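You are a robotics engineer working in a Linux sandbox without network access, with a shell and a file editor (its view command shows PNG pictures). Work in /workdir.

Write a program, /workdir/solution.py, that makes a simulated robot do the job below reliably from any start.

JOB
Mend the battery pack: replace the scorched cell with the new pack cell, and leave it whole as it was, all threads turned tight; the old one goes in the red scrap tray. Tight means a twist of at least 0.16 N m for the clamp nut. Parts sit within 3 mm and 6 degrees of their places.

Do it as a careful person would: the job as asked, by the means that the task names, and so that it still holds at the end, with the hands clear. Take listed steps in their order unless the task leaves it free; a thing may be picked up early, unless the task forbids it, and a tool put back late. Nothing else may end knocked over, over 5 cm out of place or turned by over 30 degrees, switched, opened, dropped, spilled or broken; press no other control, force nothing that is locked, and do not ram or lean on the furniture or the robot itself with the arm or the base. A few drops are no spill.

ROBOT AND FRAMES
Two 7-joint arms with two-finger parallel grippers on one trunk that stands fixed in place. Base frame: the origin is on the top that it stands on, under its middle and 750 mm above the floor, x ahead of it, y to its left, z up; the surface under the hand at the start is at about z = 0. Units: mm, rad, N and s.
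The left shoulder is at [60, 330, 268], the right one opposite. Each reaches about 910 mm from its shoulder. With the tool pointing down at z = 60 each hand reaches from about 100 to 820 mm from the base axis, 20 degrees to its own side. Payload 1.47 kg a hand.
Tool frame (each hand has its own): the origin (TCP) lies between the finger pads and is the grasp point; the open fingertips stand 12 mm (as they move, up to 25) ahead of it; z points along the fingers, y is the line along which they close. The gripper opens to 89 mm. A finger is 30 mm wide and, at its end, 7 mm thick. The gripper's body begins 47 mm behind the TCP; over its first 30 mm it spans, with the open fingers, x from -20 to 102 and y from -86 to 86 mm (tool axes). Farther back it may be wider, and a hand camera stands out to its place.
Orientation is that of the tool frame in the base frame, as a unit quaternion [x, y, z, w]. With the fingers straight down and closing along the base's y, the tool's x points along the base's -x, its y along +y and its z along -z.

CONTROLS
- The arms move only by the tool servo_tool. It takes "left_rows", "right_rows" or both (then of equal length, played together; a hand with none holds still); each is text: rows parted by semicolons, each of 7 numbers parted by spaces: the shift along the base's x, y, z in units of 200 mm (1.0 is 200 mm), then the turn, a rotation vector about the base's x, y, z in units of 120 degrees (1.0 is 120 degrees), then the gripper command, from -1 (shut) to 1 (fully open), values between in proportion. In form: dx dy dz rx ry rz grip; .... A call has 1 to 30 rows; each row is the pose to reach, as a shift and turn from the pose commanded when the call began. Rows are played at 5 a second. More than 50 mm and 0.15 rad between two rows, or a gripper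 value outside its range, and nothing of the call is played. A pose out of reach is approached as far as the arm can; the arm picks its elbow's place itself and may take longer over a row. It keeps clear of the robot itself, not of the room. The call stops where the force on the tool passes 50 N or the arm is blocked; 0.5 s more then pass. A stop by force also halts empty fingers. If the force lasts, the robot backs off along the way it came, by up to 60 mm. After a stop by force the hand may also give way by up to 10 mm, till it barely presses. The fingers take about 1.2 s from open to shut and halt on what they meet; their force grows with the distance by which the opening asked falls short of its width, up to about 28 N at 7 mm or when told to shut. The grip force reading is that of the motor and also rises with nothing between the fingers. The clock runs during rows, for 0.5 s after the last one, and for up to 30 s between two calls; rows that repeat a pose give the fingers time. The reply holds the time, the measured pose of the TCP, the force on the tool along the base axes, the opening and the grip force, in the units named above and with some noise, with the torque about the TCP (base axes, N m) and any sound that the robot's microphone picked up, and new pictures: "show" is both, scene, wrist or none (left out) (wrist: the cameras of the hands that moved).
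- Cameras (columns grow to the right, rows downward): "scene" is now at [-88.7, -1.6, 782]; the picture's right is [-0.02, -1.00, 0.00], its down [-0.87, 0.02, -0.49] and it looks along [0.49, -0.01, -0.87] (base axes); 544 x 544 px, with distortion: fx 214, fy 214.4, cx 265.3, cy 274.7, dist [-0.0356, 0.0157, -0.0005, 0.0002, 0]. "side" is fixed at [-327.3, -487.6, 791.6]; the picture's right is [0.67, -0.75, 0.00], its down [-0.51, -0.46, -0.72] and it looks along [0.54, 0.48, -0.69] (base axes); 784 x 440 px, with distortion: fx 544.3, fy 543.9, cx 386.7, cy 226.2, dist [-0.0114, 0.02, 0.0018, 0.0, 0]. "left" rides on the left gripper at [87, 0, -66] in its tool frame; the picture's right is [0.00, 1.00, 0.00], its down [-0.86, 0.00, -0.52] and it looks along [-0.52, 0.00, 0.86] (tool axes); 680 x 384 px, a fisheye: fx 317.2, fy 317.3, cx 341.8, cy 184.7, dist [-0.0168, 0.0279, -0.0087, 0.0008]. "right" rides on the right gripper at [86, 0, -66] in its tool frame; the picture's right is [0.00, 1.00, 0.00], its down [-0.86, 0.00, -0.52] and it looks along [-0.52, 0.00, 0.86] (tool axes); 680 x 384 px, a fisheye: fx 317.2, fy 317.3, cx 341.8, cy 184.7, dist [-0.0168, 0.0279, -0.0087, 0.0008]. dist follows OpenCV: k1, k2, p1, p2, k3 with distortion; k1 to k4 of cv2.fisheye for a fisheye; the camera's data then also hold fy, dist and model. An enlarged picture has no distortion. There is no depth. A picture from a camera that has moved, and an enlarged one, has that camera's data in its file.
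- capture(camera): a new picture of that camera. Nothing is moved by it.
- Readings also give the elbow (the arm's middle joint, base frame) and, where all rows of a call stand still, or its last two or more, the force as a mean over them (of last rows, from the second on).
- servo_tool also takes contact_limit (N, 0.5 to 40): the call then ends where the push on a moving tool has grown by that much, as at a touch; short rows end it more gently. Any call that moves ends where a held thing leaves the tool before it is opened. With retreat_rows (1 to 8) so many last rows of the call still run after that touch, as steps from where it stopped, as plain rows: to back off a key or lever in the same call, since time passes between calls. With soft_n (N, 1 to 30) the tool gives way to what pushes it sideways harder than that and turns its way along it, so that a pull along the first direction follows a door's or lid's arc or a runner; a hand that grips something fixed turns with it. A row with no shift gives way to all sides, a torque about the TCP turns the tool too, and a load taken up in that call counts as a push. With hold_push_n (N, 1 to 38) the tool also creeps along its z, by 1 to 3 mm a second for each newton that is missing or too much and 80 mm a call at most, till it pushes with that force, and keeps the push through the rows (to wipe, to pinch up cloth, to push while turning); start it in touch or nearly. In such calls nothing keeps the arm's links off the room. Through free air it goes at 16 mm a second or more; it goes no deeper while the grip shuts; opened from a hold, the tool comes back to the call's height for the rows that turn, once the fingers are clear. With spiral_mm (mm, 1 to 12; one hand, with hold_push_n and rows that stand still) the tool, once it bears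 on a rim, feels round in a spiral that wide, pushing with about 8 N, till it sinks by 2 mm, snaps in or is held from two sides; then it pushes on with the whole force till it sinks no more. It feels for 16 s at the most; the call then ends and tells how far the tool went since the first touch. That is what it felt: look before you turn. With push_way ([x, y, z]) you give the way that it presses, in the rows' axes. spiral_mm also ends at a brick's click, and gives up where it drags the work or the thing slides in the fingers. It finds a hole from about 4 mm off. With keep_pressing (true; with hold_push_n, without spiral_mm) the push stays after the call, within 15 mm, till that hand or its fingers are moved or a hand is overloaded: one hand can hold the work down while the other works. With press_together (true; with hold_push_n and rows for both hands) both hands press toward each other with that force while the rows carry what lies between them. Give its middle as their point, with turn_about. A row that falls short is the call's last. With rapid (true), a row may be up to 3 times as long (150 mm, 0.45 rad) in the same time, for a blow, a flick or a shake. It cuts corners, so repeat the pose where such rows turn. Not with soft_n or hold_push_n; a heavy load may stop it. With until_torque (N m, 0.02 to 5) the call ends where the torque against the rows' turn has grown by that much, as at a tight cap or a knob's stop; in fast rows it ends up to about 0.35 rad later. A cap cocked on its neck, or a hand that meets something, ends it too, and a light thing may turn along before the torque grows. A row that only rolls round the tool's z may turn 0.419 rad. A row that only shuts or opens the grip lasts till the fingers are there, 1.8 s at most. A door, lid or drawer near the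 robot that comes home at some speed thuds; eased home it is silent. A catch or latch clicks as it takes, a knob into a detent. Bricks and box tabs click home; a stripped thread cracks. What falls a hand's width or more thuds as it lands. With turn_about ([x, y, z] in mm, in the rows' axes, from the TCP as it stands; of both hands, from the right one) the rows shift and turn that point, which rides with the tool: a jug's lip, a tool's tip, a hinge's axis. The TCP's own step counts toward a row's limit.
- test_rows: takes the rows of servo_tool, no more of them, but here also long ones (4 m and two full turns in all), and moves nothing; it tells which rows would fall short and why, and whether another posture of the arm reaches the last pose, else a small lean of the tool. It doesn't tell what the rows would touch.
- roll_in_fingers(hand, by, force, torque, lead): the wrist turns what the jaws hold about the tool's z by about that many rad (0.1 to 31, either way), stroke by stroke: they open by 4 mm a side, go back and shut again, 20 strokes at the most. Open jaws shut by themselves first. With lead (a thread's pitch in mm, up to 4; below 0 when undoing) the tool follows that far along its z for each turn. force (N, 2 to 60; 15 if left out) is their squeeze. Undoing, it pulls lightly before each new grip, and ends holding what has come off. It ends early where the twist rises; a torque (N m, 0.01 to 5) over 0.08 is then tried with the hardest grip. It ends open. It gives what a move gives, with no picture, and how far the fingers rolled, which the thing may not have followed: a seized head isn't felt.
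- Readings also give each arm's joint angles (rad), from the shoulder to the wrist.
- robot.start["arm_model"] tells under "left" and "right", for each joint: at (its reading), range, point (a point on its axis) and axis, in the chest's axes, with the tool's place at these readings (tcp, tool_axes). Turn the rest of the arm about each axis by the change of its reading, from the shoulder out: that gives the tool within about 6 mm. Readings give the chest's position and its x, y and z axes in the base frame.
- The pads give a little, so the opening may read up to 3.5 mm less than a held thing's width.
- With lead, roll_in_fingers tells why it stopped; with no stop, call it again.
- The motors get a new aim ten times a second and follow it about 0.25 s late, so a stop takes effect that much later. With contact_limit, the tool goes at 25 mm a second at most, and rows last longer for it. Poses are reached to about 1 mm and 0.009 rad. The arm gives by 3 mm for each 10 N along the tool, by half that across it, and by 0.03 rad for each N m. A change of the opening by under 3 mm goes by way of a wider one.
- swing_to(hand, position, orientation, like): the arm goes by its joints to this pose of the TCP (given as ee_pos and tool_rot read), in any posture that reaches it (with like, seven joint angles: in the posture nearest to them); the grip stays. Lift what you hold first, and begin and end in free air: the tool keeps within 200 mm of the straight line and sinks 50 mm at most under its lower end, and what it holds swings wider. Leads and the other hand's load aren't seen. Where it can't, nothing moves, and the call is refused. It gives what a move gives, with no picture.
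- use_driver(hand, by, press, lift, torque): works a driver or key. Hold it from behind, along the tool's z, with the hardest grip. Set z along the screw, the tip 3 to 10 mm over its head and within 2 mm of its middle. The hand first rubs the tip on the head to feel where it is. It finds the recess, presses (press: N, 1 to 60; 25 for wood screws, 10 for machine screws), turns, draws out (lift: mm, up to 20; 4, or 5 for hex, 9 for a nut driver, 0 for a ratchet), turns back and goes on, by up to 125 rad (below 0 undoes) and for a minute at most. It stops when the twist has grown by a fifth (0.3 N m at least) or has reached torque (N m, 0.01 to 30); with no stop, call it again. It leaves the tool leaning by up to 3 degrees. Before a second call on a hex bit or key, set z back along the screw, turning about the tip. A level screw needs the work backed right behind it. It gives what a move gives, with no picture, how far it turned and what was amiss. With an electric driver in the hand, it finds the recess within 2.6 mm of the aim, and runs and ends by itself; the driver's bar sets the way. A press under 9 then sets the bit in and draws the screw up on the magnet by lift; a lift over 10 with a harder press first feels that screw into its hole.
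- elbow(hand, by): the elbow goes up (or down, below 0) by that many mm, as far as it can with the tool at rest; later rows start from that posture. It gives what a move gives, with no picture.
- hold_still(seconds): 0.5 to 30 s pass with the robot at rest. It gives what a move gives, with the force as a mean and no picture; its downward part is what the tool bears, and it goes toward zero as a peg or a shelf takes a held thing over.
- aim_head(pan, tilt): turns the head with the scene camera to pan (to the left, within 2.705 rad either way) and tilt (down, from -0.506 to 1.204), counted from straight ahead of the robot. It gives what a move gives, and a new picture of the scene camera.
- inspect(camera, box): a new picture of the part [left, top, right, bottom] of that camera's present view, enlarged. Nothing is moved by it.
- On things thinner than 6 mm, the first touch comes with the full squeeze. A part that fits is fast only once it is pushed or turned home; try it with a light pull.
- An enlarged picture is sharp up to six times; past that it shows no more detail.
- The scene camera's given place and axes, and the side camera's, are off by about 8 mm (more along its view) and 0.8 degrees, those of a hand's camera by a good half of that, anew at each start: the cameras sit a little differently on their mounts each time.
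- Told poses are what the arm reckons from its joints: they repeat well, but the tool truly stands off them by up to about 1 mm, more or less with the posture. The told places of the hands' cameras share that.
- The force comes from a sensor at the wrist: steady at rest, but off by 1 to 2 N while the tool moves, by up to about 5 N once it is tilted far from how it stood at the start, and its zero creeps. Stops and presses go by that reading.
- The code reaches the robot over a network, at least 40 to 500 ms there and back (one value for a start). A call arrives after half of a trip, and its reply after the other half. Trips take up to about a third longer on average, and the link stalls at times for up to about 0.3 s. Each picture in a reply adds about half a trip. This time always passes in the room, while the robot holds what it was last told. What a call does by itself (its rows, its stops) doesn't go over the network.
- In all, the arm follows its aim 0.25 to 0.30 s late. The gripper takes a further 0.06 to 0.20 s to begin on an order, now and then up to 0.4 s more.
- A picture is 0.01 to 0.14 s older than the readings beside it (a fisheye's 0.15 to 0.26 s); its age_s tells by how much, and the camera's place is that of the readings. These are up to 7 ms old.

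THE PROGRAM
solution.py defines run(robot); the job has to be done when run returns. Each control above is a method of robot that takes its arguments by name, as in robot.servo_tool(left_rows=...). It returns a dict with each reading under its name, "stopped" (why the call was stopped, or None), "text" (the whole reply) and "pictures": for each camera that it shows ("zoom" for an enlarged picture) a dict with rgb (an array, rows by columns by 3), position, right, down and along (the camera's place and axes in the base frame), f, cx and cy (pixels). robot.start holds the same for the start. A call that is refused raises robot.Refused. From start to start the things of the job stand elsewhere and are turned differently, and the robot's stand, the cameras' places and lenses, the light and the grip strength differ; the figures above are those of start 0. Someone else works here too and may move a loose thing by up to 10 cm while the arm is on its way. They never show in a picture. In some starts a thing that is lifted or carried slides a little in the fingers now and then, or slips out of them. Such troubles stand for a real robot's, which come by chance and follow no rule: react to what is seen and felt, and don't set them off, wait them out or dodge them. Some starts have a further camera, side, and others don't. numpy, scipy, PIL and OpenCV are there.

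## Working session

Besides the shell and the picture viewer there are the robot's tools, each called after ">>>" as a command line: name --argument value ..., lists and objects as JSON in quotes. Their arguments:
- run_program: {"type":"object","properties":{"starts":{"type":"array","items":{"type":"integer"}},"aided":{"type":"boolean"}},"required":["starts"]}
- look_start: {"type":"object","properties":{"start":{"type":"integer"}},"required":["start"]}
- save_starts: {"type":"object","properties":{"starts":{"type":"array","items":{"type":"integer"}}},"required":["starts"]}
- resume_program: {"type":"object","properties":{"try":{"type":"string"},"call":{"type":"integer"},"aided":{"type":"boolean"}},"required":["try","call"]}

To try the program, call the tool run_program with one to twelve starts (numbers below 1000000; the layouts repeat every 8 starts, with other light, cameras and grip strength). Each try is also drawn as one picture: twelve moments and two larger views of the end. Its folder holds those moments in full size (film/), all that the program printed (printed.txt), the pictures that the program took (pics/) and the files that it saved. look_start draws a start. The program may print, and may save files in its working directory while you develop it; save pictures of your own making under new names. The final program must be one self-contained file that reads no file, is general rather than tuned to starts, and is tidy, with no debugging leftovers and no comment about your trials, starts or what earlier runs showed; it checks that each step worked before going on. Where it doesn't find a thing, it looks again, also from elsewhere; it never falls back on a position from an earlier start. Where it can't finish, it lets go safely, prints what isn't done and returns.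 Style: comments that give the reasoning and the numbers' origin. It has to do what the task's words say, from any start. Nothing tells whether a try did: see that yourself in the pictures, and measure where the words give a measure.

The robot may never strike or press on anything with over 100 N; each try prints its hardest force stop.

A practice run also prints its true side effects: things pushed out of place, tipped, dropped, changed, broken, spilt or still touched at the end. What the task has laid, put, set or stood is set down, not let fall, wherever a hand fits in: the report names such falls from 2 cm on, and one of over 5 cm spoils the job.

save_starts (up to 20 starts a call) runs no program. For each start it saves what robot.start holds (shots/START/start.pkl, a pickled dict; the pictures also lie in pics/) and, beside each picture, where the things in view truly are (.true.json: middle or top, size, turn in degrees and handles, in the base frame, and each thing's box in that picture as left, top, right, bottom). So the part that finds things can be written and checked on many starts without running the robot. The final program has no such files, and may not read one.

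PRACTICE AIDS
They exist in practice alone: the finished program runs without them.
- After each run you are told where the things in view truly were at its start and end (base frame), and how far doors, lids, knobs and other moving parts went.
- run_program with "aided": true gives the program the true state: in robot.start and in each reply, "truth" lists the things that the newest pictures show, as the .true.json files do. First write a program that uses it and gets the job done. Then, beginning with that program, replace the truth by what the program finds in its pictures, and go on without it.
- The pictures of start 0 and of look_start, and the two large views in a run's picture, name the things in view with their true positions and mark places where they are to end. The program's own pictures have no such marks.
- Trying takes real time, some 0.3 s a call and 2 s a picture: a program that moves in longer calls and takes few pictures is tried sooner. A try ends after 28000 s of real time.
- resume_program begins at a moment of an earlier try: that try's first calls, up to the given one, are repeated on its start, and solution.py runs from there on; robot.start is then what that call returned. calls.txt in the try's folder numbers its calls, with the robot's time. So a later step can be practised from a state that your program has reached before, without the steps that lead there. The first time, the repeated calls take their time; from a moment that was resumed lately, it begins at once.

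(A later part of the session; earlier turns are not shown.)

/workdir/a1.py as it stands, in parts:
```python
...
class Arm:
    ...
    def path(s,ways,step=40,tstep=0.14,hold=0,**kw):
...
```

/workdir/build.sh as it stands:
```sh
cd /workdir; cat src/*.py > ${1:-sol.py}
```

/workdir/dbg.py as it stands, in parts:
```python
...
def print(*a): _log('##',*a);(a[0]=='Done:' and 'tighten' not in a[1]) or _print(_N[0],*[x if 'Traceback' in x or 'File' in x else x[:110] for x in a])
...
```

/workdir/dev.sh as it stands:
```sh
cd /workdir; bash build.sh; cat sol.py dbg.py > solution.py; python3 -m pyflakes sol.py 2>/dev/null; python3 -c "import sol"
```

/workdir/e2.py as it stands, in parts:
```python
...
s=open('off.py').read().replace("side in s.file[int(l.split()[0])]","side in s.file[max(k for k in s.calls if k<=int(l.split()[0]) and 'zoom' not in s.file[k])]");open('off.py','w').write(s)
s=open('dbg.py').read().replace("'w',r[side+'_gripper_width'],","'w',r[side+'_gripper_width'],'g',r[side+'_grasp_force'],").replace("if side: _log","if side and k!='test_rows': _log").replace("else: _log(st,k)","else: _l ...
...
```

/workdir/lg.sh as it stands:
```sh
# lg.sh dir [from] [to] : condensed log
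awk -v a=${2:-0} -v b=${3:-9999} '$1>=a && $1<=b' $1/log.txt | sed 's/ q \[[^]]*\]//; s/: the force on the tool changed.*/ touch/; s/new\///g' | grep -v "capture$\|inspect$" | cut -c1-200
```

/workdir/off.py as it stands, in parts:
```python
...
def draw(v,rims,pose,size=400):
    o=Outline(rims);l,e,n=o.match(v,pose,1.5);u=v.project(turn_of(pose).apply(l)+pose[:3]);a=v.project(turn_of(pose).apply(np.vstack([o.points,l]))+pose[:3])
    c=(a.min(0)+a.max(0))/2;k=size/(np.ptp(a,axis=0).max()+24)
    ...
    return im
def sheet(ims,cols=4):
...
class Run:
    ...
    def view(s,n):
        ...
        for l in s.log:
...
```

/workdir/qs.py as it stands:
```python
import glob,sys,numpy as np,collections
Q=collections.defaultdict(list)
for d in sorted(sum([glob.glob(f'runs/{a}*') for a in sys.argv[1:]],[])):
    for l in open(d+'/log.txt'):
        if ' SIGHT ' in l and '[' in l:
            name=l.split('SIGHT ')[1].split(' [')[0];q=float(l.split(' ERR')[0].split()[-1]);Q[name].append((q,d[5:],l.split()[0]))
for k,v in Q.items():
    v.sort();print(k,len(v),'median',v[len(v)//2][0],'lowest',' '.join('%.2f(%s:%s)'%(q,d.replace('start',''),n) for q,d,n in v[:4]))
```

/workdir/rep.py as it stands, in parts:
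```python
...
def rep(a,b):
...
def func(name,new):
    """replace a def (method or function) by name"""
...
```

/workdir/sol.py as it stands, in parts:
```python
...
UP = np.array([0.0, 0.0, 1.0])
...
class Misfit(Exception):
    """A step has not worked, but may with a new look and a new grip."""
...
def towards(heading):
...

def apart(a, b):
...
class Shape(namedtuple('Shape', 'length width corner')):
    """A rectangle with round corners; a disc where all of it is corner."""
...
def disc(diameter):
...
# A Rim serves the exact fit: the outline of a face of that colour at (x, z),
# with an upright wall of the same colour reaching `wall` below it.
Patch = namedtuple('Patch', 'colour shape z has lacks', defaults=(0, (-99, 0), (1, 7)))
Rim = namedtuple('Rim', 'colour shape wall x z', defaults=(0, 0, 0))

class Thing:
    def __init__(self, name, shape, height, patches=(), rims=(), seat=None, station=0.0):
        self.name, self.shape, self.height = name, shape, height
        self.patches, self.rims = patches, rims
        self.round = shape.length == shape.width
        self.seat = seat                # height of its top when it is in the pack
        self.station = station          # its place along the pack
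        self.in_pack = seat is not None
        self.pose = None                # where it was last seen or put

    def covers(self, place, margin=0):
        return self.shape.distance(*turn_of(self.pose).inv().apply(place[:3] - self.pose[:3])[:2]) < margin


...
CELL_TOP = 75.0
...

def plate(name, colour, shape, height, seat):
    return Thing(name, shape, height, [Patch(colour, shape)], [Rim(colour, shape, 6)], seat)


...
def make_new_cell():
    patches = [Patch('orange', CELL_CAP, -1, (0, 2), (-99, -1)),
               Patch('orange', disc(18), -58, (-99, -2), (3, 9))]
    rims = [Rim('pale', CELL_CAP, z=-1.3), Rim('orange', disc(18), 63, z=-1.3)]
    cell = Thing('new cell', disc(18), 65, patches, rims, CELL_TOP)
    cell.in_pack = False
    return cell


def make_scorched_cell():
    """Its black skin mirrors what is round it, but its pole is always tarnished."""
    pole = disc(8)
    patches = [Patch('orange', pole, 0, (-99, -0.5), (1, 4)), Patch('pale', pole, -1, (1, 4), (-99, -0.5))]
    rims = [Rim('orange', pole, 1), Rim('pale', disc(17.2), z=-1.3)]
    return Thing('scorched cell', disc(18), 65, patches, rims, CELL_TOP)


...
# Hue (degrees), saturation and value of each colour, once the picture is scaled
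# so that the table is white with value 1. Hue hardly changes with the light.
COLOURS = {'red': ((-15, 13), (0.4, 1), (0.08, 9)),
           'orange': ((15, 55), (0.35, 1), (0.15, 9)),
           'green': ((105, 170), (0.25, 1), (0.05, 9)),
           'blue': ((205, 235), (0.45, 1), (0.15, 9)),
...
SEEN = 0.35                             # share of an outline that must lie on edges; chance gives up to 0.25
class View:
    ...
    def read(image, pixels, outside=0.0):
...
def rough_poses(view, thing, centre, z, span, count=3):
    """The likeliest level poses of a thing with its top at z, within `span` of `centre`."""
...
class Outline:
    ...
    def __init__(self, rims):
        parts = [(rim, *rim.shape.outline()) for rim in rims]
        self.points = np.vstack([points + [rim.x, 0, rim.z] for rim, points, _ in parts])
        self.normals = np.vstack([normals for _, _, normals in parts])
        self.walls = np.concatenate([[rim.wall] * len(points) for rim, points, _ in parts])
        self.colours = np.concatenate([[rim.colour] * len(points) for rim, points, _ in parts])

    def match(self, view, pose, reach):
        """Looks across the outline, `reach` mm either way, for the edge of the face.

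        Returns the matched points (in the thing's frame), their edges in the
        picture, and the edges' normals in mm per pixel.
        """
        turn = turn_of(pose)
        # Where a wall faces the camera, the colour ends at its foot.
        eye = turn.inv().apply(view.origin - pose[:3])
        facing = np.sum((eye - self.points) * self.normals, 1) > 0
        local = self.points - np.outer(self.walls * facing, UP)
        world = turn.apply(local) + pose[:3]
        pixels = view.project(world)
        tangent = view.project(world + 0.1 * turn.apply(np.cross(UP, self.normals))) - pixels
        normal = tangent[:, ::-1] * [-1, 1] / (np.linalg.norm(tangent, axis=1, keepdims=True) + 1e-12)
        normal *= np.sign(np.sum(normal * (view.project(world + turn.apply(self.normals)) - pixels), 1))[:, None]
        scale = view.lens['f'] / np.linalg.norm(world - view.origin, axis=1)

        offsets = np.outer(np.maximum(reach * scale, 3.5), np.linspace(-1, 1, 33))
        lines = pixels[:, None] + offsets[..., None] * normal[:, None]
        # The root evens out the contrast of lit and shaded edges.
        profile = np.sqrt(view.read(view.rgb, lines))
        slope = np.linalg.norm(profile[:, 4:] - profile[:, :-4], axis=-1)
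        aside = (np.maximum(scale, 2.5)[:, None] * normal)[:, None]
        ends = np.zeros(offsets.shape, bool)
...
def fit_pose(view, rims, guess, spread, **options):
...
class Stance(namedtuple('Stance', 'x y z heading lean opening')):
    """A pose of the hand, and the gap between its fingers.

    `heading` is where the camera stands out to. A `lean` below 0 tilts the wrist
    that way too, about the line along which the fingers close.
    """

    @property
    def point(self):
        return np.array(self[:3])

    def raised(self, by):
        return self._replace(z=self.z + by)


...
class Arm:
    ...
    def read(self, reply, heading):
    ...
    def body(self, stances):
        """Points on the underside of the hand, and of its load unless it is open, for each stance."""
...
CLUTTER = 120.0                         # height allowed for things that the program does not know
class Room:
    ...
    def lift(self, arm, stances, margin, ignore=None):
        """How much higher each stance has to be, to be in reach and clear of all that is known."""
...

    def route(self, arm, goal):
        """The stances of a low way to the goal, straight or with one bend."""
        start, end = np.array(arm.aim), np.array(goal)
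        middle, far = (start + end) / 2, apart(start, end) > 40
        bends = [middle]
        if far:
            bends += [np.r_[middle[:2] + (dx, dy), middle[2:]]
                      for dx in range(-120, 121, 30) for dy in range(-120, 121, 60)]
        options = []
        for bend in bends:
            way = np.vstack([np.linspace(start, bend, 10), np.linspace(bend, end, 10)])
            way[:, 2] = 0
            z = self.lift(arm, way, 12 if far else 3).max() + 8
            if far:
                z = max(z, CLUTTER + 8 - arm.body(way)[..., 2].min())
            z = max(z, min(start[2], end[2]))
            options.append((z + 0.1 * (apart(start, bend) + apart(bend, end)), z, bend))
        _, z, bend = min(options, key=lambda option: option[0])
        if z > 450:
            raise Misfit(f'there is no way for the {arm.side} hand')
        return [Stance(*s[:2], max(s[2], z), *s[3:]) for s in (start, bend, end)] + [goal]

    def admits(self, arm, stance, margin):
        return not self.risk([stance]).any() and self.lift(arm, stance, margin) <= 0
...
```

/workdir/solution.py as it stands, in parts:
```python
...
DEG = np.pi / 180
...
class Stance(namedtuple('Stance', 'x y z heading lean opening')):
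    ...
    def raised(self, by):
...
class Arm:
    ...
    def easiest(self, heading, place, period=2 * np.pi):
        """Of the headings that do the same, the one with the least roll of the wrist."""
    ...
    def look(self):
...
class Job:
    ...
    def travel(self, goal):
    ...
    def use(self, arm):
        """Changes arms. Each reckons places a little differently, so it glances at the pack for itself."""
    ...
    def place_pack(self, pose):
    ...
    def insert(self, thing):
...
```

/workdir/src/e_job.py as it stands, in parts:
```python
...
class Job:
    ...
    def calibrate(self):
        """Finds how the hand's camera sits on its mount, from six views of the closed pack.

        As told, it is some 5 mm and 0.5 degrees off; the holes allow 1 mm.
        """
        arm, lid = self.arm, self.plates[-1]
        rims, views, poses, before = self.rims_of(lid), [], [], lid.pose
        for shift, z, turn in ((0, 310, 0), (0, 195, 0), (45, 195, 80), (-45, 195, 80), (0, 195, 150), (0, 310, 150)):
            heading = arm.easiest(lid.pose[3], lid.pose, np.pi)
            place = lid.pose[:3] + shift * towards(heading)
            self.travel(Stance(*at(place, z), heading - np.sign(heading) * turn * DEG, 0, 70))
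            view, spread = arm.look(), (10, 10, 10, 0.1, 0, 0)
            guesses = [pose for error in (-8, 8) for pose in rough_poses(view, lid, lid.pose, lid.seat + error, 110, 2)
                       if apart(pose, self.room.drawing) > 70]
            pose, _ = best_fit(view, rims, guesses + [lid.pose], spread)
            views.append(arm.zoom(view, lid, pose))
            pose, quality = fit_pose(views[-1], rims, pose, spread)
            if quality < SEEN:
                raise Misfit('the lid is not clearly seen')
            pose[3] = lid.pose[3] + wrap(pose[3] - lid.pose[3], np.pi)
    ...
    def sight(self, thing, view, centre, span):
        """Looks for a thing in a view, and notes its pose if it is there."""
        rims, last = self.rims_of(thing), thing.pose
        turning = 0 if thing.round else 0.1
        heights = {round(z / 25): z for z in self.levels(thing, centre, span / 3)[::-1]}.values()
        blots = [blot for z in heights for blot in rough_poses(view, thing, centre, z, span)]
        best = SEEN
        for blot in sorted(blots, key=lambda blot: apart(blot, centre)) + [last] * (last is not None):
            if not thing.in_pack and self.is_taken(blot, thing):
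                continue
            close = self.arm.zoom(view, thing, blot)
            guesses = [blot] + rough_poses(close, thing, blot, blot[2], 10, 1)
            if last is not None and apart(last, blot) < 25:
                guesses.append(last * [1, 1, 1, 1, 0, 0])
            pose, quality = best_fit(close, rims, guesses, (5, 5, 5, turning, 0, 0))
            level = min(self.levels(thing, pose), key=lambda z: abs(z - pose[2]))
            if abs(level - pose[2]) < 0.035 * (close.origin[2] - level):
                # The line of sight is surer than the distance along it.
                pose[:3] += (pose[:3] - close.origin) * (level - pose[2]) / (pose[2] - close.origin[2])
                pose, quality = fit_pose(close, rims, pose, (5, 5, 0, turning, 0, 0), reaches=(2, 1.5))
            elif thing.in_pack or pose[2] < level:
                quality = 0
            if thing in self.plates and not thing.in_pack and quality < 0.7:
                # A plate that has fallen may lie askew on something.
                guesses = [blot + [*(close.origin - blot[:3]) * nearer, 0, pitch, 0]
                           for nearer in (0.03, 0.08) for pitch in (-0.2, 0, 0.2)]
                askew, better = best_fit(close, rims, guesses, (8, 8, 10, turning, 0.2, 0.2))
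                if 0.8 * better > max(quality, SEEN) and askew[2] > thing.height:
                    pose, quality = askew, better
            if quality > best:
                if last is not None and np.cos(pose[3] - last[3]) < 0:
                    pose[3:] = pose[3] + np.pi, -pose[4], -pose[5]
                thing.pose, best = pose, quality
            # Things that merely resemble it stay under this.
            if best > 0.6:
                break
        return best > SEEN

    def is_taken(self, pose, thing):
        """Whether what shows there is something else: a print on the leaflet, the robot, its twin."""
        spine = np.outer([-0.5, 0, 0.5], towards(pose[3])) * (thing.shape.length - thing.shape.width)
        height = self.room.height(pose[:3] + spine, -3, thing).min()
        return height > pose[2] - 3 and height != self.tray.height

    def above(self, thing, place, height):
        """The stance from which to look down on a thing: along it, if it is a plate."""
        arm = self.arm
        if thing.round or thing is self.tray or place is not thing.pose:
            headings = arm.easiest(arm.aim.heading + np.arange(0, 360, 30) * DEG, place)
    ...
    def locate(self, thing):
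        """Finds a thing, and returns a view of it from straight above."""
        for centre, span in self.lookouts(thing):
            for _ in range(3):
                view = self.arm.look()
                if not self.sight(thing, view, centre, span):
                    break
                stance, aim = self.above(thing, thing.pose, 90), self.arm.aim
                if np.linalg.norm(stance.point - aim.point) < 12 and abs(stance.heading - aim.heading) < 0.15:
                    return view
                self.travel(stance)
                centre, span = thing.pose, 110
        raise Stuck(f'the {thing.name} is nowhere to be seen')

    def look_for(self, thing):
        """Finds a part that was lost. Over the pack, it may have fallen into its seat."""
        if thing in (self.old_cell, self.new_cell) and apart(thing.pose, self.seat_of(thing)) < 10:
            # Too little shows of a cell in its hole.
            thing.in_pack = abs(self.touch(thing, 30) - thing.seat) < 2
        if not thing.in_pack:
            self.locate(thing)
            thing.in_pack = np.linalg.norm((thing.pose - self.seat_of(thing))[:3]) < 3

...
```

```bash
cd /workdir; bash lg.sh runs/030_start57 76 140 | cut -c1-170 | head -50; echo; bash lg.sh runs/030_start61 240 275 | cut -c1-190; cat rep.py; python3 qs.py runs/029* runs/027*
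```

```text
76 t166 take_off/unscrew/lift_out r [122.8 109.4 161.6] f [-0.3 0.2 -0.3] tq -0.01 w 26.0 g 28.1  
76 t166 ROUTE [123. 109. 161. 127. 0.] [ 272. -314. 156. 109. 0.] [ 240. -498. 156. 90. 0.]
76 t166 ## INJECT left nut [ 255.7 -405.9 156. 99.3 0. ]
77 t172 take_off/park/set_down/_travel2/p2 r [ 255.6 -406.1 155.8] f [-0.4 -0.3 -0.3] tq 0.01 w 30.7 g 0.0  ['heard: thud']
78 t174 take_off/park/set_down/_travel2/set_opening r [ 255.6 -406.1 155.8] f [-0.2 0.3 -0.3] tq 0.01 w 0.0 g 23.1  
78 t174 ## Trying again: the left nut slipped out of the fingers
79 t174 back_off/set_opening r [ 255.6 -406. 156.7] f [-0.2 0.3 -0.2] tq -0.01 w 8.1 g 0.2  
80 t176 back_off r [ 256. -405.7 196.3] f [-0.5 0.1 0.2] tq -0.01 w 8.1 g 0.0  
81 t178 look_for/locate/lookouts/_travel2/travel r [ 255.8 -406. 233.2] f [-0.5 0.3 -0. ] tq -0.02 w 45.9 g 0.1  
83 t178 SIGHT left nut False 0.00 0.00 False
84 t181 look_for/locate/lookouts/_travel2/travel r [ 256.2 -406.3 393.2] f [-0.4 0.2 0.2] tq -0.02 w 45.9 g 0.0  
88 t181 SIGHT left nut False 0.25 0.21 0.21 0.12 0.12 0.00 0.00 False
88 t181 ROUTE [ 256. -407. 393. 99. 0.] [ 243. -368. 361. 99. 0.] [ 230. -330. 330. 99. 0.]
89 t183 look_for/locate/lookouts/_travel2/travel r [ 230.1 -329.9 330.2] f [-0.2 0.6 -0.5] tq -0.01 w 45.9 g 0.1  
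94 t183 SIGHT left nut [ -2.8 -489.5 15. 180. -0. ] 0.25 0.46 0.46 0.00 0.00 ERR [ -0.8 -4.5 -16. ] 0.0 tilt 90
94 t183 ROUTE [ 230. -330. 330. 99. 0.] [ 204. -530. 248. 54. 0.] [ -3. -489. 168. 9. 0.]
95 t188 look_for/locate/_travel2/travel r [ -3.1 -489.3 166.2] f [-0.2 0.1 0.3] tq 0.0 w 45.9 g 0.0  
100 t188 SIGHT left nut [-115.4 -435.4 15. 180. -0. ] 0.29 0.42 0.42 0.42 0.29 ERR [-113.4 49.6 -16. ] 0.0 tilt 90
100 t188 ROUTE [ -3. -489. 166. 9. 0.] [ -59. -462. 166. 9. 0.] [-115. -435. 166. 9. 0.]
101 t191 look_for/locate/_travel2/travel r [-114.6 -435.2 136.4] f [0.2 0.5 0.2] tq 0.0 w 45.9 g 0.0  
106 t191 SIGHT left nut False 0.21 0.33 0.04 0.04 0.04 False
106 t191 ROUTE [-115. -435. 153. 9. 0.] [ 7. -538. 233. 9. 0.] [ 250. -520. 330. 9. 0.]
107 t196 look_for/locate/lookouts/_travel2/travel r [ 250.2 -519.5 330. ] f [0.1 0.3 0.2] tq -0.01 w 45.9 g 0.0  
112 t196 SIGHT left nut False 0.17 0.29 0.00 0.00 0.00 False
112 t196 ROUTE [ 250. -520. 330. 9. 0.] [ 335. -425. 330. 9. 0.] [ 420. -330. 330. 9. 0.]
113 t199 look_for/locate/lookouts/_travel2/travel r [ 420.7 -329.3 330.3] f [-0.2 0.4 0. ] tq 0.0 w 45.9 g 0.1  
118 t199 SIGHT left nut [ 176. -248.8 15. 180. -0. ] 0.29 0.46 0.17 0.17 0.17 ERR [ 38. -230.8 -107. ] 0.0 tilt 0
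118 t199 ROUTE [ 420. -330. 330. 9. 0.] [ 268. -289. 256. 24. 0.] [ 176. -249. 183. 39. 0.]
119 t203 look_for/locate/_travel2/travel r [ 176.1 -248.5 182.8] f [-0.7 0.5 -0.3] tq -0.01 w 45.9 g 0.1  
121 t203 SIGHT left nut False 0.00 0.00 0.00 False
121 t203 ROUTE [ 176. -249. 183. 39. 0.] [ 313. -394. 256. 39. 0.] [ 450. -540. 330. 39. 0.]
122 t208 look_for/locate/lookouts/_travel2/travel r [ 449.9 -540.1 330.4] f [-0.2 0.2 0. ] tq -0.01 w 45.9 g 0.0  
126 t208 SIGHT left nut False 0.12 0.29 0.00 0.00 0.00 False
126 t208 ROUTE [ 450. -540. 330. 39. 0.] [ 285. -335. 330. 39. 0.] [ 120. -130. 330. 39. 0.]
127 t213 look_for/locate/lookouts/_travel2/travel r [ 120.1 -129.8 330.2] f [-0.8 0.8 0.1] tq 0.0 w 45.9 g 0.1  
131 t213 SIGHT left nut False 0.17 0.21 0.29 0.29 0.00 0.00 0.00 False
131 t213 ROUTE [ 120. -130. 330. 39. 0.] [120. 0. 330. 39. 0.] [120. 130. 330. 39. 0.]
132 t216 look_for/locate/lookouts/_travel2/travel r [119.9 129.9 330.4] f [-0.6 0.9 -0. ] tq 0.0 w 45.9 g 0.2  
137 t216 SIGHT left nut [-84.3 -1.9 118.2 180. -0. ] 0.25 0.42 0.00 0.00 0.00 ERR [-222.3 16.1 -3.8] 0.0 tilt 0
137 t216 ## Trying again: there is no way for the right hand
138 t218 back_off/set_opening r [119.9 129.9 330.3] f [-0.5 0.3 -0.2] tq -0.01 w 53.9 g 0.2  
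139 t220 back_off r [120. 129.4 369.7] f [-0.6 0.5 0.3] tq 0.0 w 53.9 g 0.1  
139 t220 ## Trying again: there is no way for the right hand
140 t221 back_off/set_opening r [120. 129.4 369.7] f [-0.5 0.4 0.1] tq -0.01 w 60.1 g 0.1  

240 t524 install/fetch/pick_up/_travel2/travel l [225.7 305.8 116.9] f [ 0.2 0.3 -0.3] tq 0.01 w 32.5 g 0.1  
242 t524 SIGHT new cell [226.7 306.1 69. 0. 0. ] 0.85 0.85 0.83 0.73 ERR [1.7 0.1 0. ] 0.0 tilt 0
243 t526 install/fetch/pick_up/take/reach_down/_travel2/travel l [227.1 305.2 107.1] f [ 0.3 0.4 -0.2] tq 0.02 w 32.5 g 0.1  
244 t528 install/fetch/pick_up/take/reach_down/settle l [227.1 305.2 107.2] f [ 0.2 0.4 -0.1] tq 0.01 w 32.5 g 0.0  
245 t529 install/fetch/pick_up/take/reach_down/settle l [226.1 306.5 107.2] f [ 0.3 0.4 -0.3] tq 0.02 w 32.5 g 0.0  
246 t531 install/fetch/pick_up/take/reach_down/feel l [226.3 306.3 81.8] f [ 0.3 0.3 -0.1] tq 0.0 w 32.5 g 0.0  
247 t533 install/fetch/pick_up/take/grasp/set_opening l [226.4 306.4 81.8] f [ 0.3 0.3 -0.1] tq 0.01 w 18.5 g 27.8  
248 t534 install/fetch/pick_up/take/lift_load/lift_out l [226.5 306.6 83.9] f [ 0.3 0.4 -0.6] tq 0.01 w 18.5 g 27.9  
249 t536 install/fetch/pick_up/take/lift_load/lift_out l [226.4 306.5 86.8] f [ 0.3 0.4 -0.7] tq 0.01 w 18.5 g 28.1  
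250 t538 install/fetch/pick_up/take/lift_load/lift_out l [226.2 306.4 117.3] f [ 0.1 0.5 -0.7] tq 0.01 w 18.5 g 28.1  
250 t538 ROUTE [ 227. 306. 206. -150. 15.] [ 184. 163. 206. -121. 15.] [141. 20. 212. -93. 15.]
250 t538 ## INJECT new cell [ 222.5 291.8 205.8 -147.1 15. ]
251 t540 install/insert/bring_over/_travel2/p2 l [222.3 292.6 205.2] f [ 0.2 0.4 -0.1] tq 0.01 w 22.8 g 0.2  
252 t542 install/insert/bring_over/_travel2/set_opening l [222.3 292.6 205.2] f [ 0.2 0.6 -0.2] tq 0.02 w 0.0 g 22.2  
252 t542 ## Trying again: the new cell slipped out of the fingers
253 t543 back_off/set_opening l [222.3 292.6 205.2] f [ 0.2 0.6 -0.2] tq 0.02 w 8.0 g 0.0  
254 t545 back_off l [222.3 292.6 246.1] f [ 0.2 0.4 -0.5] tq 0.01 w 8.0 g 0.1  
255 t547 look_for/locate/lookouts/_travel2/travel l [222.4 292.2 282.6] f [ 0.1 0.6 -0.2] tq 0.0 w 38.1 g 0.0  
260 t547 SIGHT new cell False 0.19 0.19 0.12 0.15 0.12 False
261 t551 look_for/locate/lookouts/_travel2/travel l [222.2 292.7 442.4] f [ 0.2 0.7 -0. ] tq 0.01 w 38.1 g 0.1  
266 t551 SIGHT new cell False 0.12 0.12 0.10 0.12 0.12 False
267 t555 look_for/locate/lookouts/_travel2/travel l [229.4 330.3 330. ] f [ 0.6 0.6 -0.5] tq 0.01 w 38.1 g 0.1  
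272 t555 SIGHT new cell False 0.15 0.17 0.08 0.17 0.08 False
272 t555 ROUTE [ 230. 330. 330. -147. 0.] [ 175. 230. 330. -147. 0.] [ 120. 130. 330. -147. 0.]
273 t560 look_for/locate/lookouts/_travel2/travel l [119.4 130.7 330. ] f [ 0. -0.1 -0.2] tq 0.0 w 38.1 g 0.0  
import glob
def rep(a,b):
    hits=[f for f in glob.glob('/workdir/src/*.py') if a in open(f).read()]
    assert len(hits)==1,(hits,a)
    s=open(hits[0]).read();assert s.count(a)==1,(s.count(a),a)
    open(hits[0],'w').write(s.replace(a,b))
def func(name,new):
    """replace a def (method or function) by name"""
    import re
    for f in glob.glob('/workdir/src/*.py'):
        s=open(f).read();m=re.search(r'^( *)def %s\(.*\n(?:\1 +.*\n|\n(?=\1 +\S))*'%name,s,re.M)
        if m: open(f,'w').write(s[:m.start()]+(new.strip('\n')+'\n' if new else '')+s[m.end()+(not new):]);return
    assert 0,name
```

```bash
cd /workdir; cat qs.py; cat > qs.py <<'E'
import sys,re,glob,collections,numpy as np
Q=collections.defaultdict(list)
for d in sys.argv[1:]:
    try: L=open(d+'/log.txt').read().split('\n')
    except: continue
    for l in L:
        m=re.match(r'(\d+) t\d+ SIGHT (.*?) \[([^\]]*)\] ([\d. ]*)ERR \[([^\]]*)\]',l)
        if m:
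            e=np.array(m[5].split(),float);q=list(map(float,m[4].split()))
            Q[m[2].replace('left ','').replace('right ',''),np.hypot(*e[:2])<12].append((q[-1] if q[-1]>0.35 else max(q),d[5:],int(m[1])))
for k in sorted(Q):
    v=sorted(Q[k]);print(k,len(v),np.percentile([x[0] for x in v],[0,5,25,50,100]).round(2),v[:3] if k[1] else v[-3:])
E
python3 qs.py runs/029* runs/027* runs/030*
```

```text
import glob,sys,numpy as np,collections
Q=collections.defaultdict(list)
for d in sorted(sum([glob.glob(f'runs/{a}*') for a in sys.argv[1:]],[])):
    for l in open(d+'/log.txt'):
        if ' SIGHT ' in l and '[' in l:
            name=l.split('SIGHT ')[1].split(' [')[0];q=float(l.split(' ERR')[0].split()[-1]);Q[name].append((q,d[5:],l.split()[0]))
for k,v in Q.items():
    v.sort();print(k,len(v),'median',v[len(v)//2][0],'lowest',' '.join('%.2f(%s:%s)'%(q,d.replace('start',''),n) for q,d,n in v[:4]))
('bus bar', np.False_) 1 [0.58 0.58 0.58 0.58 0.58] [(0.58, '029_start55', 291)]
('bus bar', np.True_) 49 [0.73 0.8  0.92 0.94 0.99] [(0.73, '027_start38', 187), (0.76, '030_start61', 184), (0.8, '030_start60', 232)]
('lid', np.True_) 144 [0.61 0.66 0.73 0.78 1.  ] [(0.61, '029_start49', 411), (0.62, '029_start52', 87), (0.63, '029_start50', 562)]
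('new cell', np.True_) 38 [0.46 0.5  0.71 0.77 0.92] [(0.46, '029_start50', 246), (0.48, '029_start55', 250), (0.5, '027_start41', 255)]
('nut', np.False_) 3 [0.42 0.42 0.42 0.42 0.46] [(0.42, '030_start57', 100), (0.42, '030_start57', 137), (0.46, '030_start57', 118)]
('nut', np.True_) 74 [0.46 0.67 0.79 0.88 1.  ] [(0.46, '030_start57', 94), (0.62, '029_start49', 382), (0.62, '029_start54', 374)]
('pressure pad', np.True_) 53 [0.68 0.82 0.89 0.92 0.98] [(0.68, '029_start51', 331), (0.8, '027_start41', 337), (0.81, '029_start49', 163)]
('protection board', np.False_) 16 [0.36 0.38 0.41 0.45 0.57] [(0.51, '030_start56', 353), (0.51, '030_start59', 252), (0.57, '030_start59', 208)]
('protection board', np.True_) 75 [0.38 0.51 0.86 0.94 1.  ] [(0.38, '030_start56', 271), (0.38, '030_start56', 309), (0.4, '030_start56', 274)]
('red tray', np.True_) 44 [0.49 0.51 0.62 0.68 0.94] [(0.49, '029_start54', 230), (0.5, '029_start53', 220), (0.5, '030_start61', 220)]
('scorched cell', np.False_) 44 [0.38 0.38 0.41 0.46 0.83] [(0.54, '027_start43', 334), (0.62, '027_start38', 284), (0.83, '027_start39', 308)]
('scorched cell', np.True_) 12 [0.38 0.4  0.78 0.99 1.  ] [(0.38, '027_start41', 239), (0.42, '027_start38', 252), (0.77, '029_start54', 233)]
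('spacer', np.True_) 63 [0.39 0.63 0.67 0.72 0.95] [(0.39, '029_start48', 209), (0.61, '027_start41', 211), (0.62, '027_start41', 214)]
```

```bash
cd /workdir; cp -r src src_bak30; cat > e.py <<'E'
from rep import *
rep("""# so that the table is white with value 1. Hue hardly changes with the light.
""","""# so that the table is white with value 1. Hue hardly changes with the light.
# The board's green is glossy and nearly washed out where it mirrors the arm.
""")
rep("((105, 170), (0.25, 1)","((105, 170), (0.08, 1)")
rep("""            place = lid.pose[:3] + shift * towards(heading)
""","""            place = lid.pose[:3] + shift * towards(heading)
            place[0] = max(place[0], 105)       # the open hand passes the mast from here on
""")
func('route','''
    def route(self, arm, goal):
        """The stances of a low way to the goal, straight or with one bend."""
        start, end = np.array(arm.aim), np.array(goal)
        middle, far = (start + end) / 2, apart(start, end) > 40
        bends = [middle]
        if far:
            bends += [np.r_[middle[:2] + (dx, dy), middle[2:]]
                      for dx in range(-120, 121, 30) for dy in range(-120, 121, 60)]
        for margin in (12, 3) if far else (3,):
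            options = []
            for bend in bends:
                way = np.vstack([np.linspace(start, bend, 10), np.linspace(bend, end, 10)])
                way[:, 2] = 0
                z = max(self.lift(arm, way, margin).max() + 8, min(start[2], end[2]))
                if far:
                    z = max(z, CLUTTER + 8 - arm.body(way)[..., 2].min())
                options.append((z + 0.1 * (apart(start, bend) + apart(bend, end)), z, bend))
            _, z, bend = min(options, key=lambda option: option[0])
            if z < 450:
                return [Stance(*s[:2], max(s[2], z), *s[3:]) for s in (start, bend, end)] + [goal]
        raise Misfit(f'there is no way for the {arm.side} hand')
''')
# forms
rep("""# with an upright wall of the same colour reaching `wall` below it.
""","""# with an upright wall of the same colour reaching `wall` below it. For a
# `barrel`, it is the cut along the axis of a lying cylinder.
""")
rep("'colour shape wall x z', defaults=(0, 0, 0))","'colour shape wall x z barrel', defaults=(0, 0, 0, False))")
rep("""        self.round = shape.length == shape.width
""","")
rep("""    def covers(self, place, margin=0):""","""    @property
    def round(self):
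        return self.shape.length == self.shape.width

    def covers(self, place, margin=0):""")
rep('''def plate(name, colour''','''class Cell(Thing):
    """A cell is one thing to the cameras and fingers while it stands, and another once it has fallen over."""

    def __init__(self, name, skin, patches, rims):
        side = Shape(64, 18, 1)
        self.standing = disc(18), 65, patches, rims
        self.lying = side, 18, [Patch(skin, side, -9, lacks=(4, 10))], [Rim(skin, side, z=-9, barrel=True)]
        super().__init__(name, *self.standing, CELL_TOP)

    def assume(self, form):
        self.shape, self.height, self.patches, self.rims = form


def plate(name, colour''')
rep("Thing('new cell', disc(18), 65, patches, rims, CELL_TOP)","Cell('new cell', 'orange', patches, rims)")
rep("Thing('scorched cell', disc(18), 65, patches, rims, CELL_TOP)","Cell('scorched cell', 'dark', patches, rims)")
rep("""        self.colours = np.concatenate([[rim.colour] * len(points) for rim, points, _ in parts])
""","""        self.colours = np.concatenate([[rim.colour] * len(points) for rim, points, _ in parts])
        self.barrel = rims[0].barrel
""")
rep("""        local = self.points - np.outer(self.walls * facing, UP)
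""","""        local = self.points - np.outer(self.walls * facing, UP)
        if self.barrel:
            # A cylinder is as wide from every side, and its ends arch towards the camera.
            x, y, z = local.T
            arched = np.c_[x, y, np.sqrt(np.abs(z ** 2 - y ** 2))]
            local = Rotation.from_euler('x', np.arctan2(-eye[1], eye[2])).apply(arched) + np.outer(z, UP)
""")
rep("""        best = SEEN
        for blot""","""        # One small outline by itself is more easily matched by chance.
        best = least = 0.5 if len(rims) == 1 and thing.shape.length < 70 else SEEN
        for blot""")
rep("""            if thing in self.plates and not thing.in_pack and quality < 0.7:
                # A plate that has fallen may lie askew on something.""","""            if not (thing.round or thing.in_pack or thing is self.tray) and quality < 0.7:
                # A part that has fallen may lie askew on something.""")
rep("""            if best > 0.6:
                break
        return best > SEEN
""","""            if best > 0.6:
                break
        return best > least

    def spot(self, thing, *where):
        \"\"\"As `sight`, but a loose cell that is not seen standing is looked for lying.\"\"\"
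        if thing.in_pack or not isinstance(thing, Cell):
            return self.sight(thing, *where)
        for form in (thing.standing, thing.lying):
            thing.assume(form)
            if self.sight(thing, *where):
                return True
        return False
""")
rep("if not self.sight(thing, view, centre, span):","if not self.spot(thing, view, centre, span):")
rep("""        return height > pose[2] - 3 and height != self.tray.height""","""        return height > (pose[2] - 3 if thing.round else pose[2] - thing.height) and height != self.tray.height""")
rep("if thing in (self.old_cell, self.new_cell) and","if isinstance(thing, Cell) and")
E
python3 e.py; grep -n "is_taken" -A5 src/e_job.py | tail -8
```

```text
233-                guesses.append(last * [1, 1, 1, 1, 0, 0])
--
268:    def is_taken(self, pose, thing):
269-        """Whether what shows there is something else: a print on the leaflet, the robot, its twin."""
270-        spine = np.outer([-0.5, 0, 0.5], towards(pose[3])) * (thing.shape.length - thing.shape.width)
271-        height = self.room.height(pose[:3] + spine, -3, thing).min()
272-        return height > (pose[2] - 3 if thing.round else pose[2] - thing.height) and height != self.tray.height
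273-
```

```bash
cd /workdir; cat > e.py <<'E'
from rep import *
func('is_taken','''
    def is_taken(self, pose, thing):
        """Whether what shows there is something else: a print on the leaflet, the robot, a part of like colour."""
        spine = np.outer([-0.5, 0, 0.5], towards(pose[3])) * (thing.shape.length - thing.shape.width)
        height = self.room.height(pose[:3] + spine, -3, thing).min()
        copper = thing is self.new_cell and height == self.plates[0].height
        return copper or (height > pose[2] - 3 and height != self.tray.height)
''')
E
python3 e.py; bash dev.sh; cat t9.py; cat > t16.py <<'E'
from off import *
c=make_new_cell();c.assume(c.lying);ims=[]
for d,P in (('runs/030_start61',(301,292)),('runs/030_start60',(64,-168))):
    r=Run(d);k=[int(l.split()[0]) for l in r.log if 'INJECT' in l][-1]
    for n in [n for n in r.calls if n>k and 'zoom' not in r.file[n]]:
        v=r.view(n)
        for b in rough_poses(v,c,np.array(P)+[30,30],18,200):
            p,q=fit_pose(v,c.rims,b,(5,5,5,.1,0,0));print(d,n,b[:2],p,round(q,2))
            if apart(b,P)<20: ims.append(draw(v,c.rims,p,400))
sheet(ims[:12],4)
E
python3 t16.py
```

```text
from off import *
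import pickle,re
class R: start=pickle.load(open('shots/0/start.pkl','rb'))
def vec(s): return np.array(s.split(']')[0].split(),float)
def job(d,upto=60):
    r=Run(d);log='\n'.join(r.log);j=Job(R);j.room.drawing=np.array([float(x) for x in re.findall(r'LEAFLET \[(.*)\]',log)[-1].split()])-[70.5,100]
    for side,l in zip(('left','right'),[l for l in r.log if l.endswith('survey/look capture')]): j.room.surveys[side]=r.view(int(l.split()[0]))
    p=vec([l for l in r.log if 'MOUNT' in l][-1].split('[')[1]);j.place_pack([*p[:3],p[3]*DEG,0,0])
    for l in r.log:
        if ' SIGHT ' in l and '[' in l and int(l.split()[0])<=upto:
            t=[t for t in j.room.things if t.name==l.split('SIGHT ')[1].split(' [')[0]][0];p=vec(l.split('[')[1]);t.pose=np.array([*p[:3],p[3]*DEG,p[4]*DEG,0]);t.in_pack=t.in_pack and p[2]==t.seat
    for a in j.arms: a.aim=a.rest;a.reaches=lambda s:True
    return r,j
if __name__=='__main__':
  for s in range(48,56):
    r,j=job(f'runs/029_start{s}');a=j.arm=j.arms[1];out=[];t0=time.time()
    for t in j.nuts+j.plates[::-1]:
        a.load=t;t.in_pack=False;a.hold=Hold(np.array([0,0,26.-t.height]),0,0);t.pose=j.room.parking_place(a,[p for p in j.plates if p.in_pack]);out.append('%s %d,%d,%d'%(t.name[-3:],*t.pose[:2],t.pose[3]/DEG))
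    a.load=None;a=j.arms[0];a.load=j.new_cell
    for lean in (0,55):
        a.hold=Hold(np.array([0,0,10.]),0,lean*DEG)
        try: p=j.room.parking_place(a,[]);out.append('cell %d,%d,%d'%(*p[:2],p[3]/DEG))
        except Stuck: out.append('none')
    print(s,' | '.join(out),'%.0fs'%(time.time()-t0))
  r,j=job('runs/029_start52',335);b=j.plates[2];j.arm=a=j.arms[1];b.pose=np.array([338,-389,8,-1.08,0,0])
  for w,z in ((340,341),(344,345),(348,349)):
    a.zoom=lambda *k:r.view(z);print(j.sight(b,r.view(w),b.pose,110),b.pose[:3],b.pose[3:]/DEG)
  g=j.plan_grip(b)[1];print(g.point,np.array(g[3:5])/DEG,g[5])
runs/030_start61 256 [303. 290.] [301.76 290.87  14.03   2.84   0.     0.  ] 0.41
runs/030_start61 256 [135. 476.] [136.25 477.9   18.74   0.43   0.     0.  ] 0.16
runs/030_start61 256 [191. 512.] [187.39 513.79  18.24   0.9    0.     0.  ] 0.2
runs/030_start61 262 [303. 288.] [301.18 290.94  12.67   2.82   0.     0.  ] 0.41
runs/030_start61 262 [137. 474.] [136.87 476.8   18.89   0.34   0.     0.  ] 0.27
runs/030_start61 262 [199. 522.] [197.36 523.26  18.46   1.13   0.     0.  ] 0.25
runs/030_start61 268 [303. 288.] [302.71 290.78  13.67   2.8    0.     0.  ] 0.42
runs/030_start61 268 [135. 474.] [135.14 473.14  17.07   0.51   0.     0.  ] 0.22
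runs/030_start61 268 [191. 510.] [188.19 512.1   17.99   0.91   0.     0.  ] 0.19
runs/030_start61 274 [303. 290.] [301.34 290.89  15.31   2.84   0.     0.  ] 0.47
runs/030_start61 274 [185. 504.] [183.89 505.63  19.51   0.78   0.     0.  ] 0.34
runs/030_start61 274 [365. 190.] [362.67 187.51  14.99   1.41   0.     0.  ] 0.19
runs/030_start61 282 [177. 500.] [172.48 496.37  17.51   0.72   0.     0.  ] 0.11
runs/030_start61 282 [133. 512.] [133.   512.    18.     2.37   0.     0.  ] 0.0
runs/030_start61 288 [195. 518.] [194.86 519.51  17.04   1.09   0.     0.  ] 0.16
runs/030_start61 288 [149. 478.] [149.83 477.6   17.9    0.46   0.     0.  ] 0.16
runs/030_start61 300 [261. 144.] [263.07 142.57  17.6    1.38   0.     0.  ] 0.27
runs/030_start61 300 [351. 294.] [351.3  291.91  15.59   1.41   0.     0.  ] 0.23
runs/030_start61 300 [283. 302.] [285.92 304.36  22.25   0.79   0.     0.  ] 0.2
runs/030_start61 311 [263. 122.] [263.15 120.67  17.83   1.05   0.     0.  ] 0.14
runs/030_start60 309 [-104.  -38.] [-100.37  -31.91   15.01    0.06    0.      0.  ] 0.17
runs/030_start60 324 [-106.   56.] [-107.1    56.64   18.48    0.04    0.      0.  ] 0.11
runs/030_start60 331 [  64. -168.] [  63.94 -167.47   12.31    2.46    0.      0.  ] 0.69
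runs/030_start60 331 [-106. -188.] [-107.73 -190.66   17.96    3.15    0.      0.  ] 0.19
runs/030_start60 347 [  66. -168.] [  61.5  -170.2    15.57    2.46    0.      0.  ] 0.5
runs/030_start60 347 [-74.  50.] [-75.85  53.73  17.27   1.58   0.     0.  ] 0.34
runs/030_start60 347 [-104.  -10.] [-102.31   -7.79   14.69    0.98    0.      0.  ] 0.25
runs/030_start60 350 [ 294. -324.] [ 298.89 -322.21   15.45    1.57    0.      0.  ] 0.48
runs/030_start60 350 [ -78. -276.] [ -77.13 -276.66   18.03    1.56    0.      0.  ] 0.47
runs/030_start60 350 [ -78. -162.] [ -77.04 -158.41   17.73    1.56    0.      0.  ] 0.23
runs/030_start60 357 [-106.  -36.] [-109.59  -32.53   21.79   -0.09    0.      0.  ] 0.14
runs/030_start60 364 [  66. -170.] [  62.34 -172.49   15.3     2.45    0.      0.  ] 0.55
runs/030_start60 364 [-74.  46.] [-76.83  49.83  15.31   1.56   0.     0.  ] 0.34
runs/030_start60 364 [126. -14.] [126.94 -19.83  15.43   1.53   0.     0.  ] 0.16
runs/030_start60 367 [  58. -166.] [  57.21 -168.29   13.05    2.44    0.      0.  ] 0.53
runs/030_start60 367 [ -76. -112.] [ -75.45 -111.92   17.15    1.57    0.      0.  ] 0.34
runs/030_start60 367 [ -96. -286.] [ -92.46 -290.06   14.14    0.11    0.      0.  ] 0.28
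runs/030_start60 374 [-106.  -36.] [-106.58  -33.16   18.34   -0.04    0.      0.  ] 0.06
runs/030_start60 383 [  64. -170.] [  61.2  -170.63   16.51    2.44    0.      0.  ] 0.5
runs/030_start60 383 [-76.  46.] [-77.1   50.07  16.58   1.57   0.     0.  ] 0.31
runs/030_start60 383 [126. -14.] [126.68 -19.56  18.03   1.49   0.     0.  ] 0.16
runs/030_start60 393 [-106.  -34.] [-106.11  -35.39   18.04    0.06    0.      0.  ] 0.03
runs/030_start60 401 [  62. -174.] [  60.87 -172.98   14.71    2.43    0.      0.  ] 0.55
runs/030_start60 401 [-74.  48.] [-75.94  50.81  16.33   1.57   0.     0.  ] 0.33
runs/030_start60 401 [-102.  -12.] [-101.84   -7.89   13.93    1.02    0.      0.  ] 0.19
```

View /workdir/m.png

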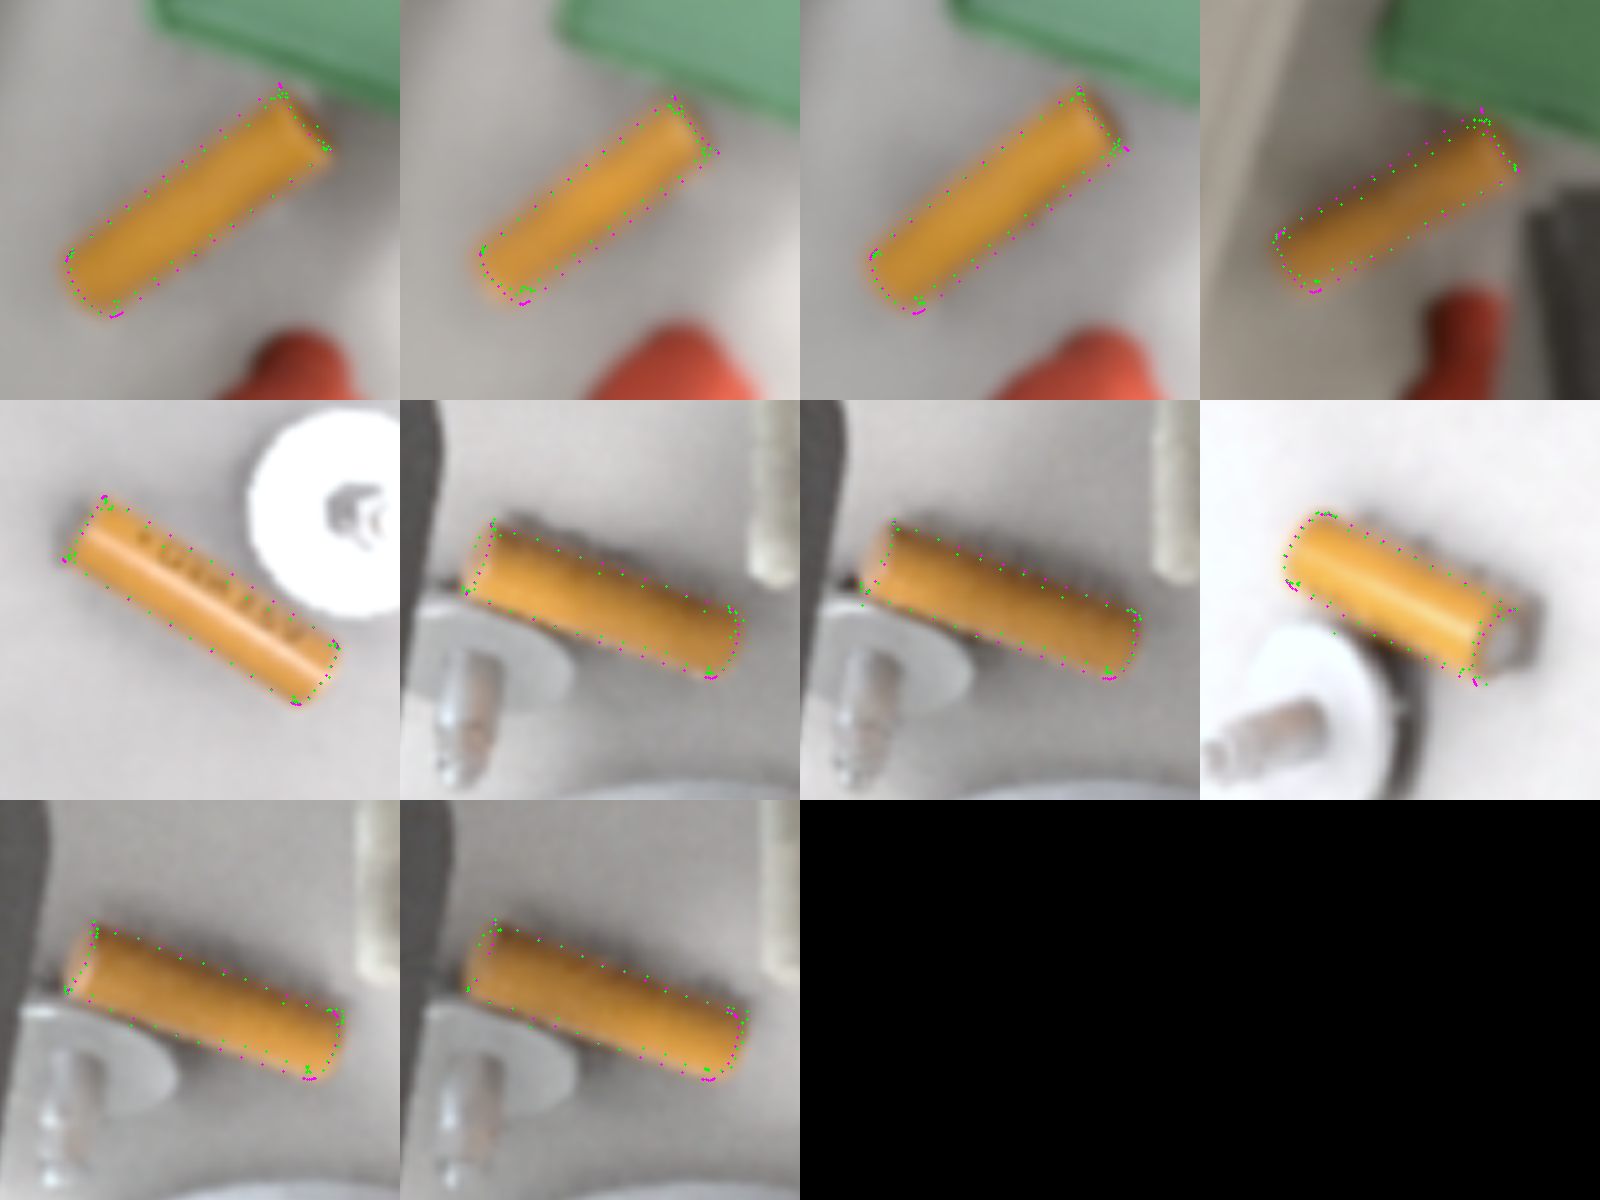

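```bash
cd /workdir; cat > res.py <<'E'

# ---- practice only: rebuild the state of an earlier try
def restore(robot,d,upto,side):
    import sys,re,glob;sys.path.insert(0,'/workdir');import off
    r=off.Run('/workdir/runs/'+d);log='\n'.join(r.log);j=Job(robot);vec=lambda s:np.array(s.split(']')[0].split(),float)
    j.room.drawing=np.array([float(x) for x in re.findall(r'LEAFLET \[(.*)\]',log)[-1].split()])-[70.5,100]
    for s,l in zip(('left','right'),[l for l in r.log if l.endswith('survey/look capture')]): j.room.surveys[s]=r.view(int(l.split()[0]))
    M=[l for l in r.log if 'MOUNT' in l]
    for a,l in zip(j.arms,M): a.fix=np.array(eval(l.split('FIX')[1]))
    p=vec(M[-1].split('[')[1]);j.place_pack([*p[:3],p[3]*DEG,0,0])
    for l in r.log:
        if ' SIGHT ' in l and '[' in l and int(l.split()[0])<=upto:
            t=[t for t in j.room.things if t.name==l.split('SIGHT ')[1].split(' [')[0]][0];p=vec(l.split('[')[1]);t.pose=np.array([*p[:3],p[3]*DEG,p[4]*DEG,0]);t.in_pack=p[2]==t.seat
            if t.in_pack: j.place_pack(t.pose)
        if ' TOUCH ' in l and 'nut' in l: j.tight_top.setdefault(j.nuts['right' in l],float(l.split()[-1]))
    j.arm=j.arms[side]
    for a in j.arms:
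        a.stance=a.aim=a.aim._replace(heading=a.easiest(a.aim.heading,a.aim))
    return j
E
bash dev.sh; cat res.py >> solution.py; cat >> solution.py <<'E'
def _run(robot):
    d='030_start61' if robot.start['left_ee_pos'][1]>200 else '030_start60'
    j=restore(robot,d,254 if '61' in d else 296,0);a=j.arm;c=j.new_cell;c.assume(c.lying)
    c.pose=np.array([301.5,291,18,2.83,0,0]) if '61' in d else np.array([64,-168,18,2.46,0,0])
    P=c.pose.copy()
    if '60' in d: j.use(j.arms[1]);a=j.arm
    for turn in (0,np.pi):
        for shift,lean,h in ((0,0,90),(70,0,90),(20,-20,60),(0,0,280)):
            hd=a.easiest(P[3]+turn,P);s=Stance(*P[:3]+shift*towards(hd)+h*UP,hd,lean*DEG,50)
            s=s.raised(max(j.room.lift(a,s,12)[0]+8,0))
            if '61' in d: s=s._replace(z=max(s.z,150))
            try: j.travel(s)
            except Misfit as e: print(str(e));continue
            c.pose=P.copy();j.sight(c,a.look(),P,40)
E
sed -n 296,310p runs/030_start60/calls.txt | cut -c1-100
```

```text
296 563.9 s servo_tool
297 568.2 s servo_tool
298 569.5 s servo_tool
299 570.7 s servo_tool
300 572.5 s servo_tool
301 575.0 s servo_tool
302 576.2 s servo_tool
303 577.4 s servo_tool
304 578.7 s servo_tool
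305 585.3 s servo_tool
306 587.2 s servo_tool
307 588.2 s servo_tool
308 590.4 s servo_tool
309 590.5 s capture
310 590.7 s inspect
```

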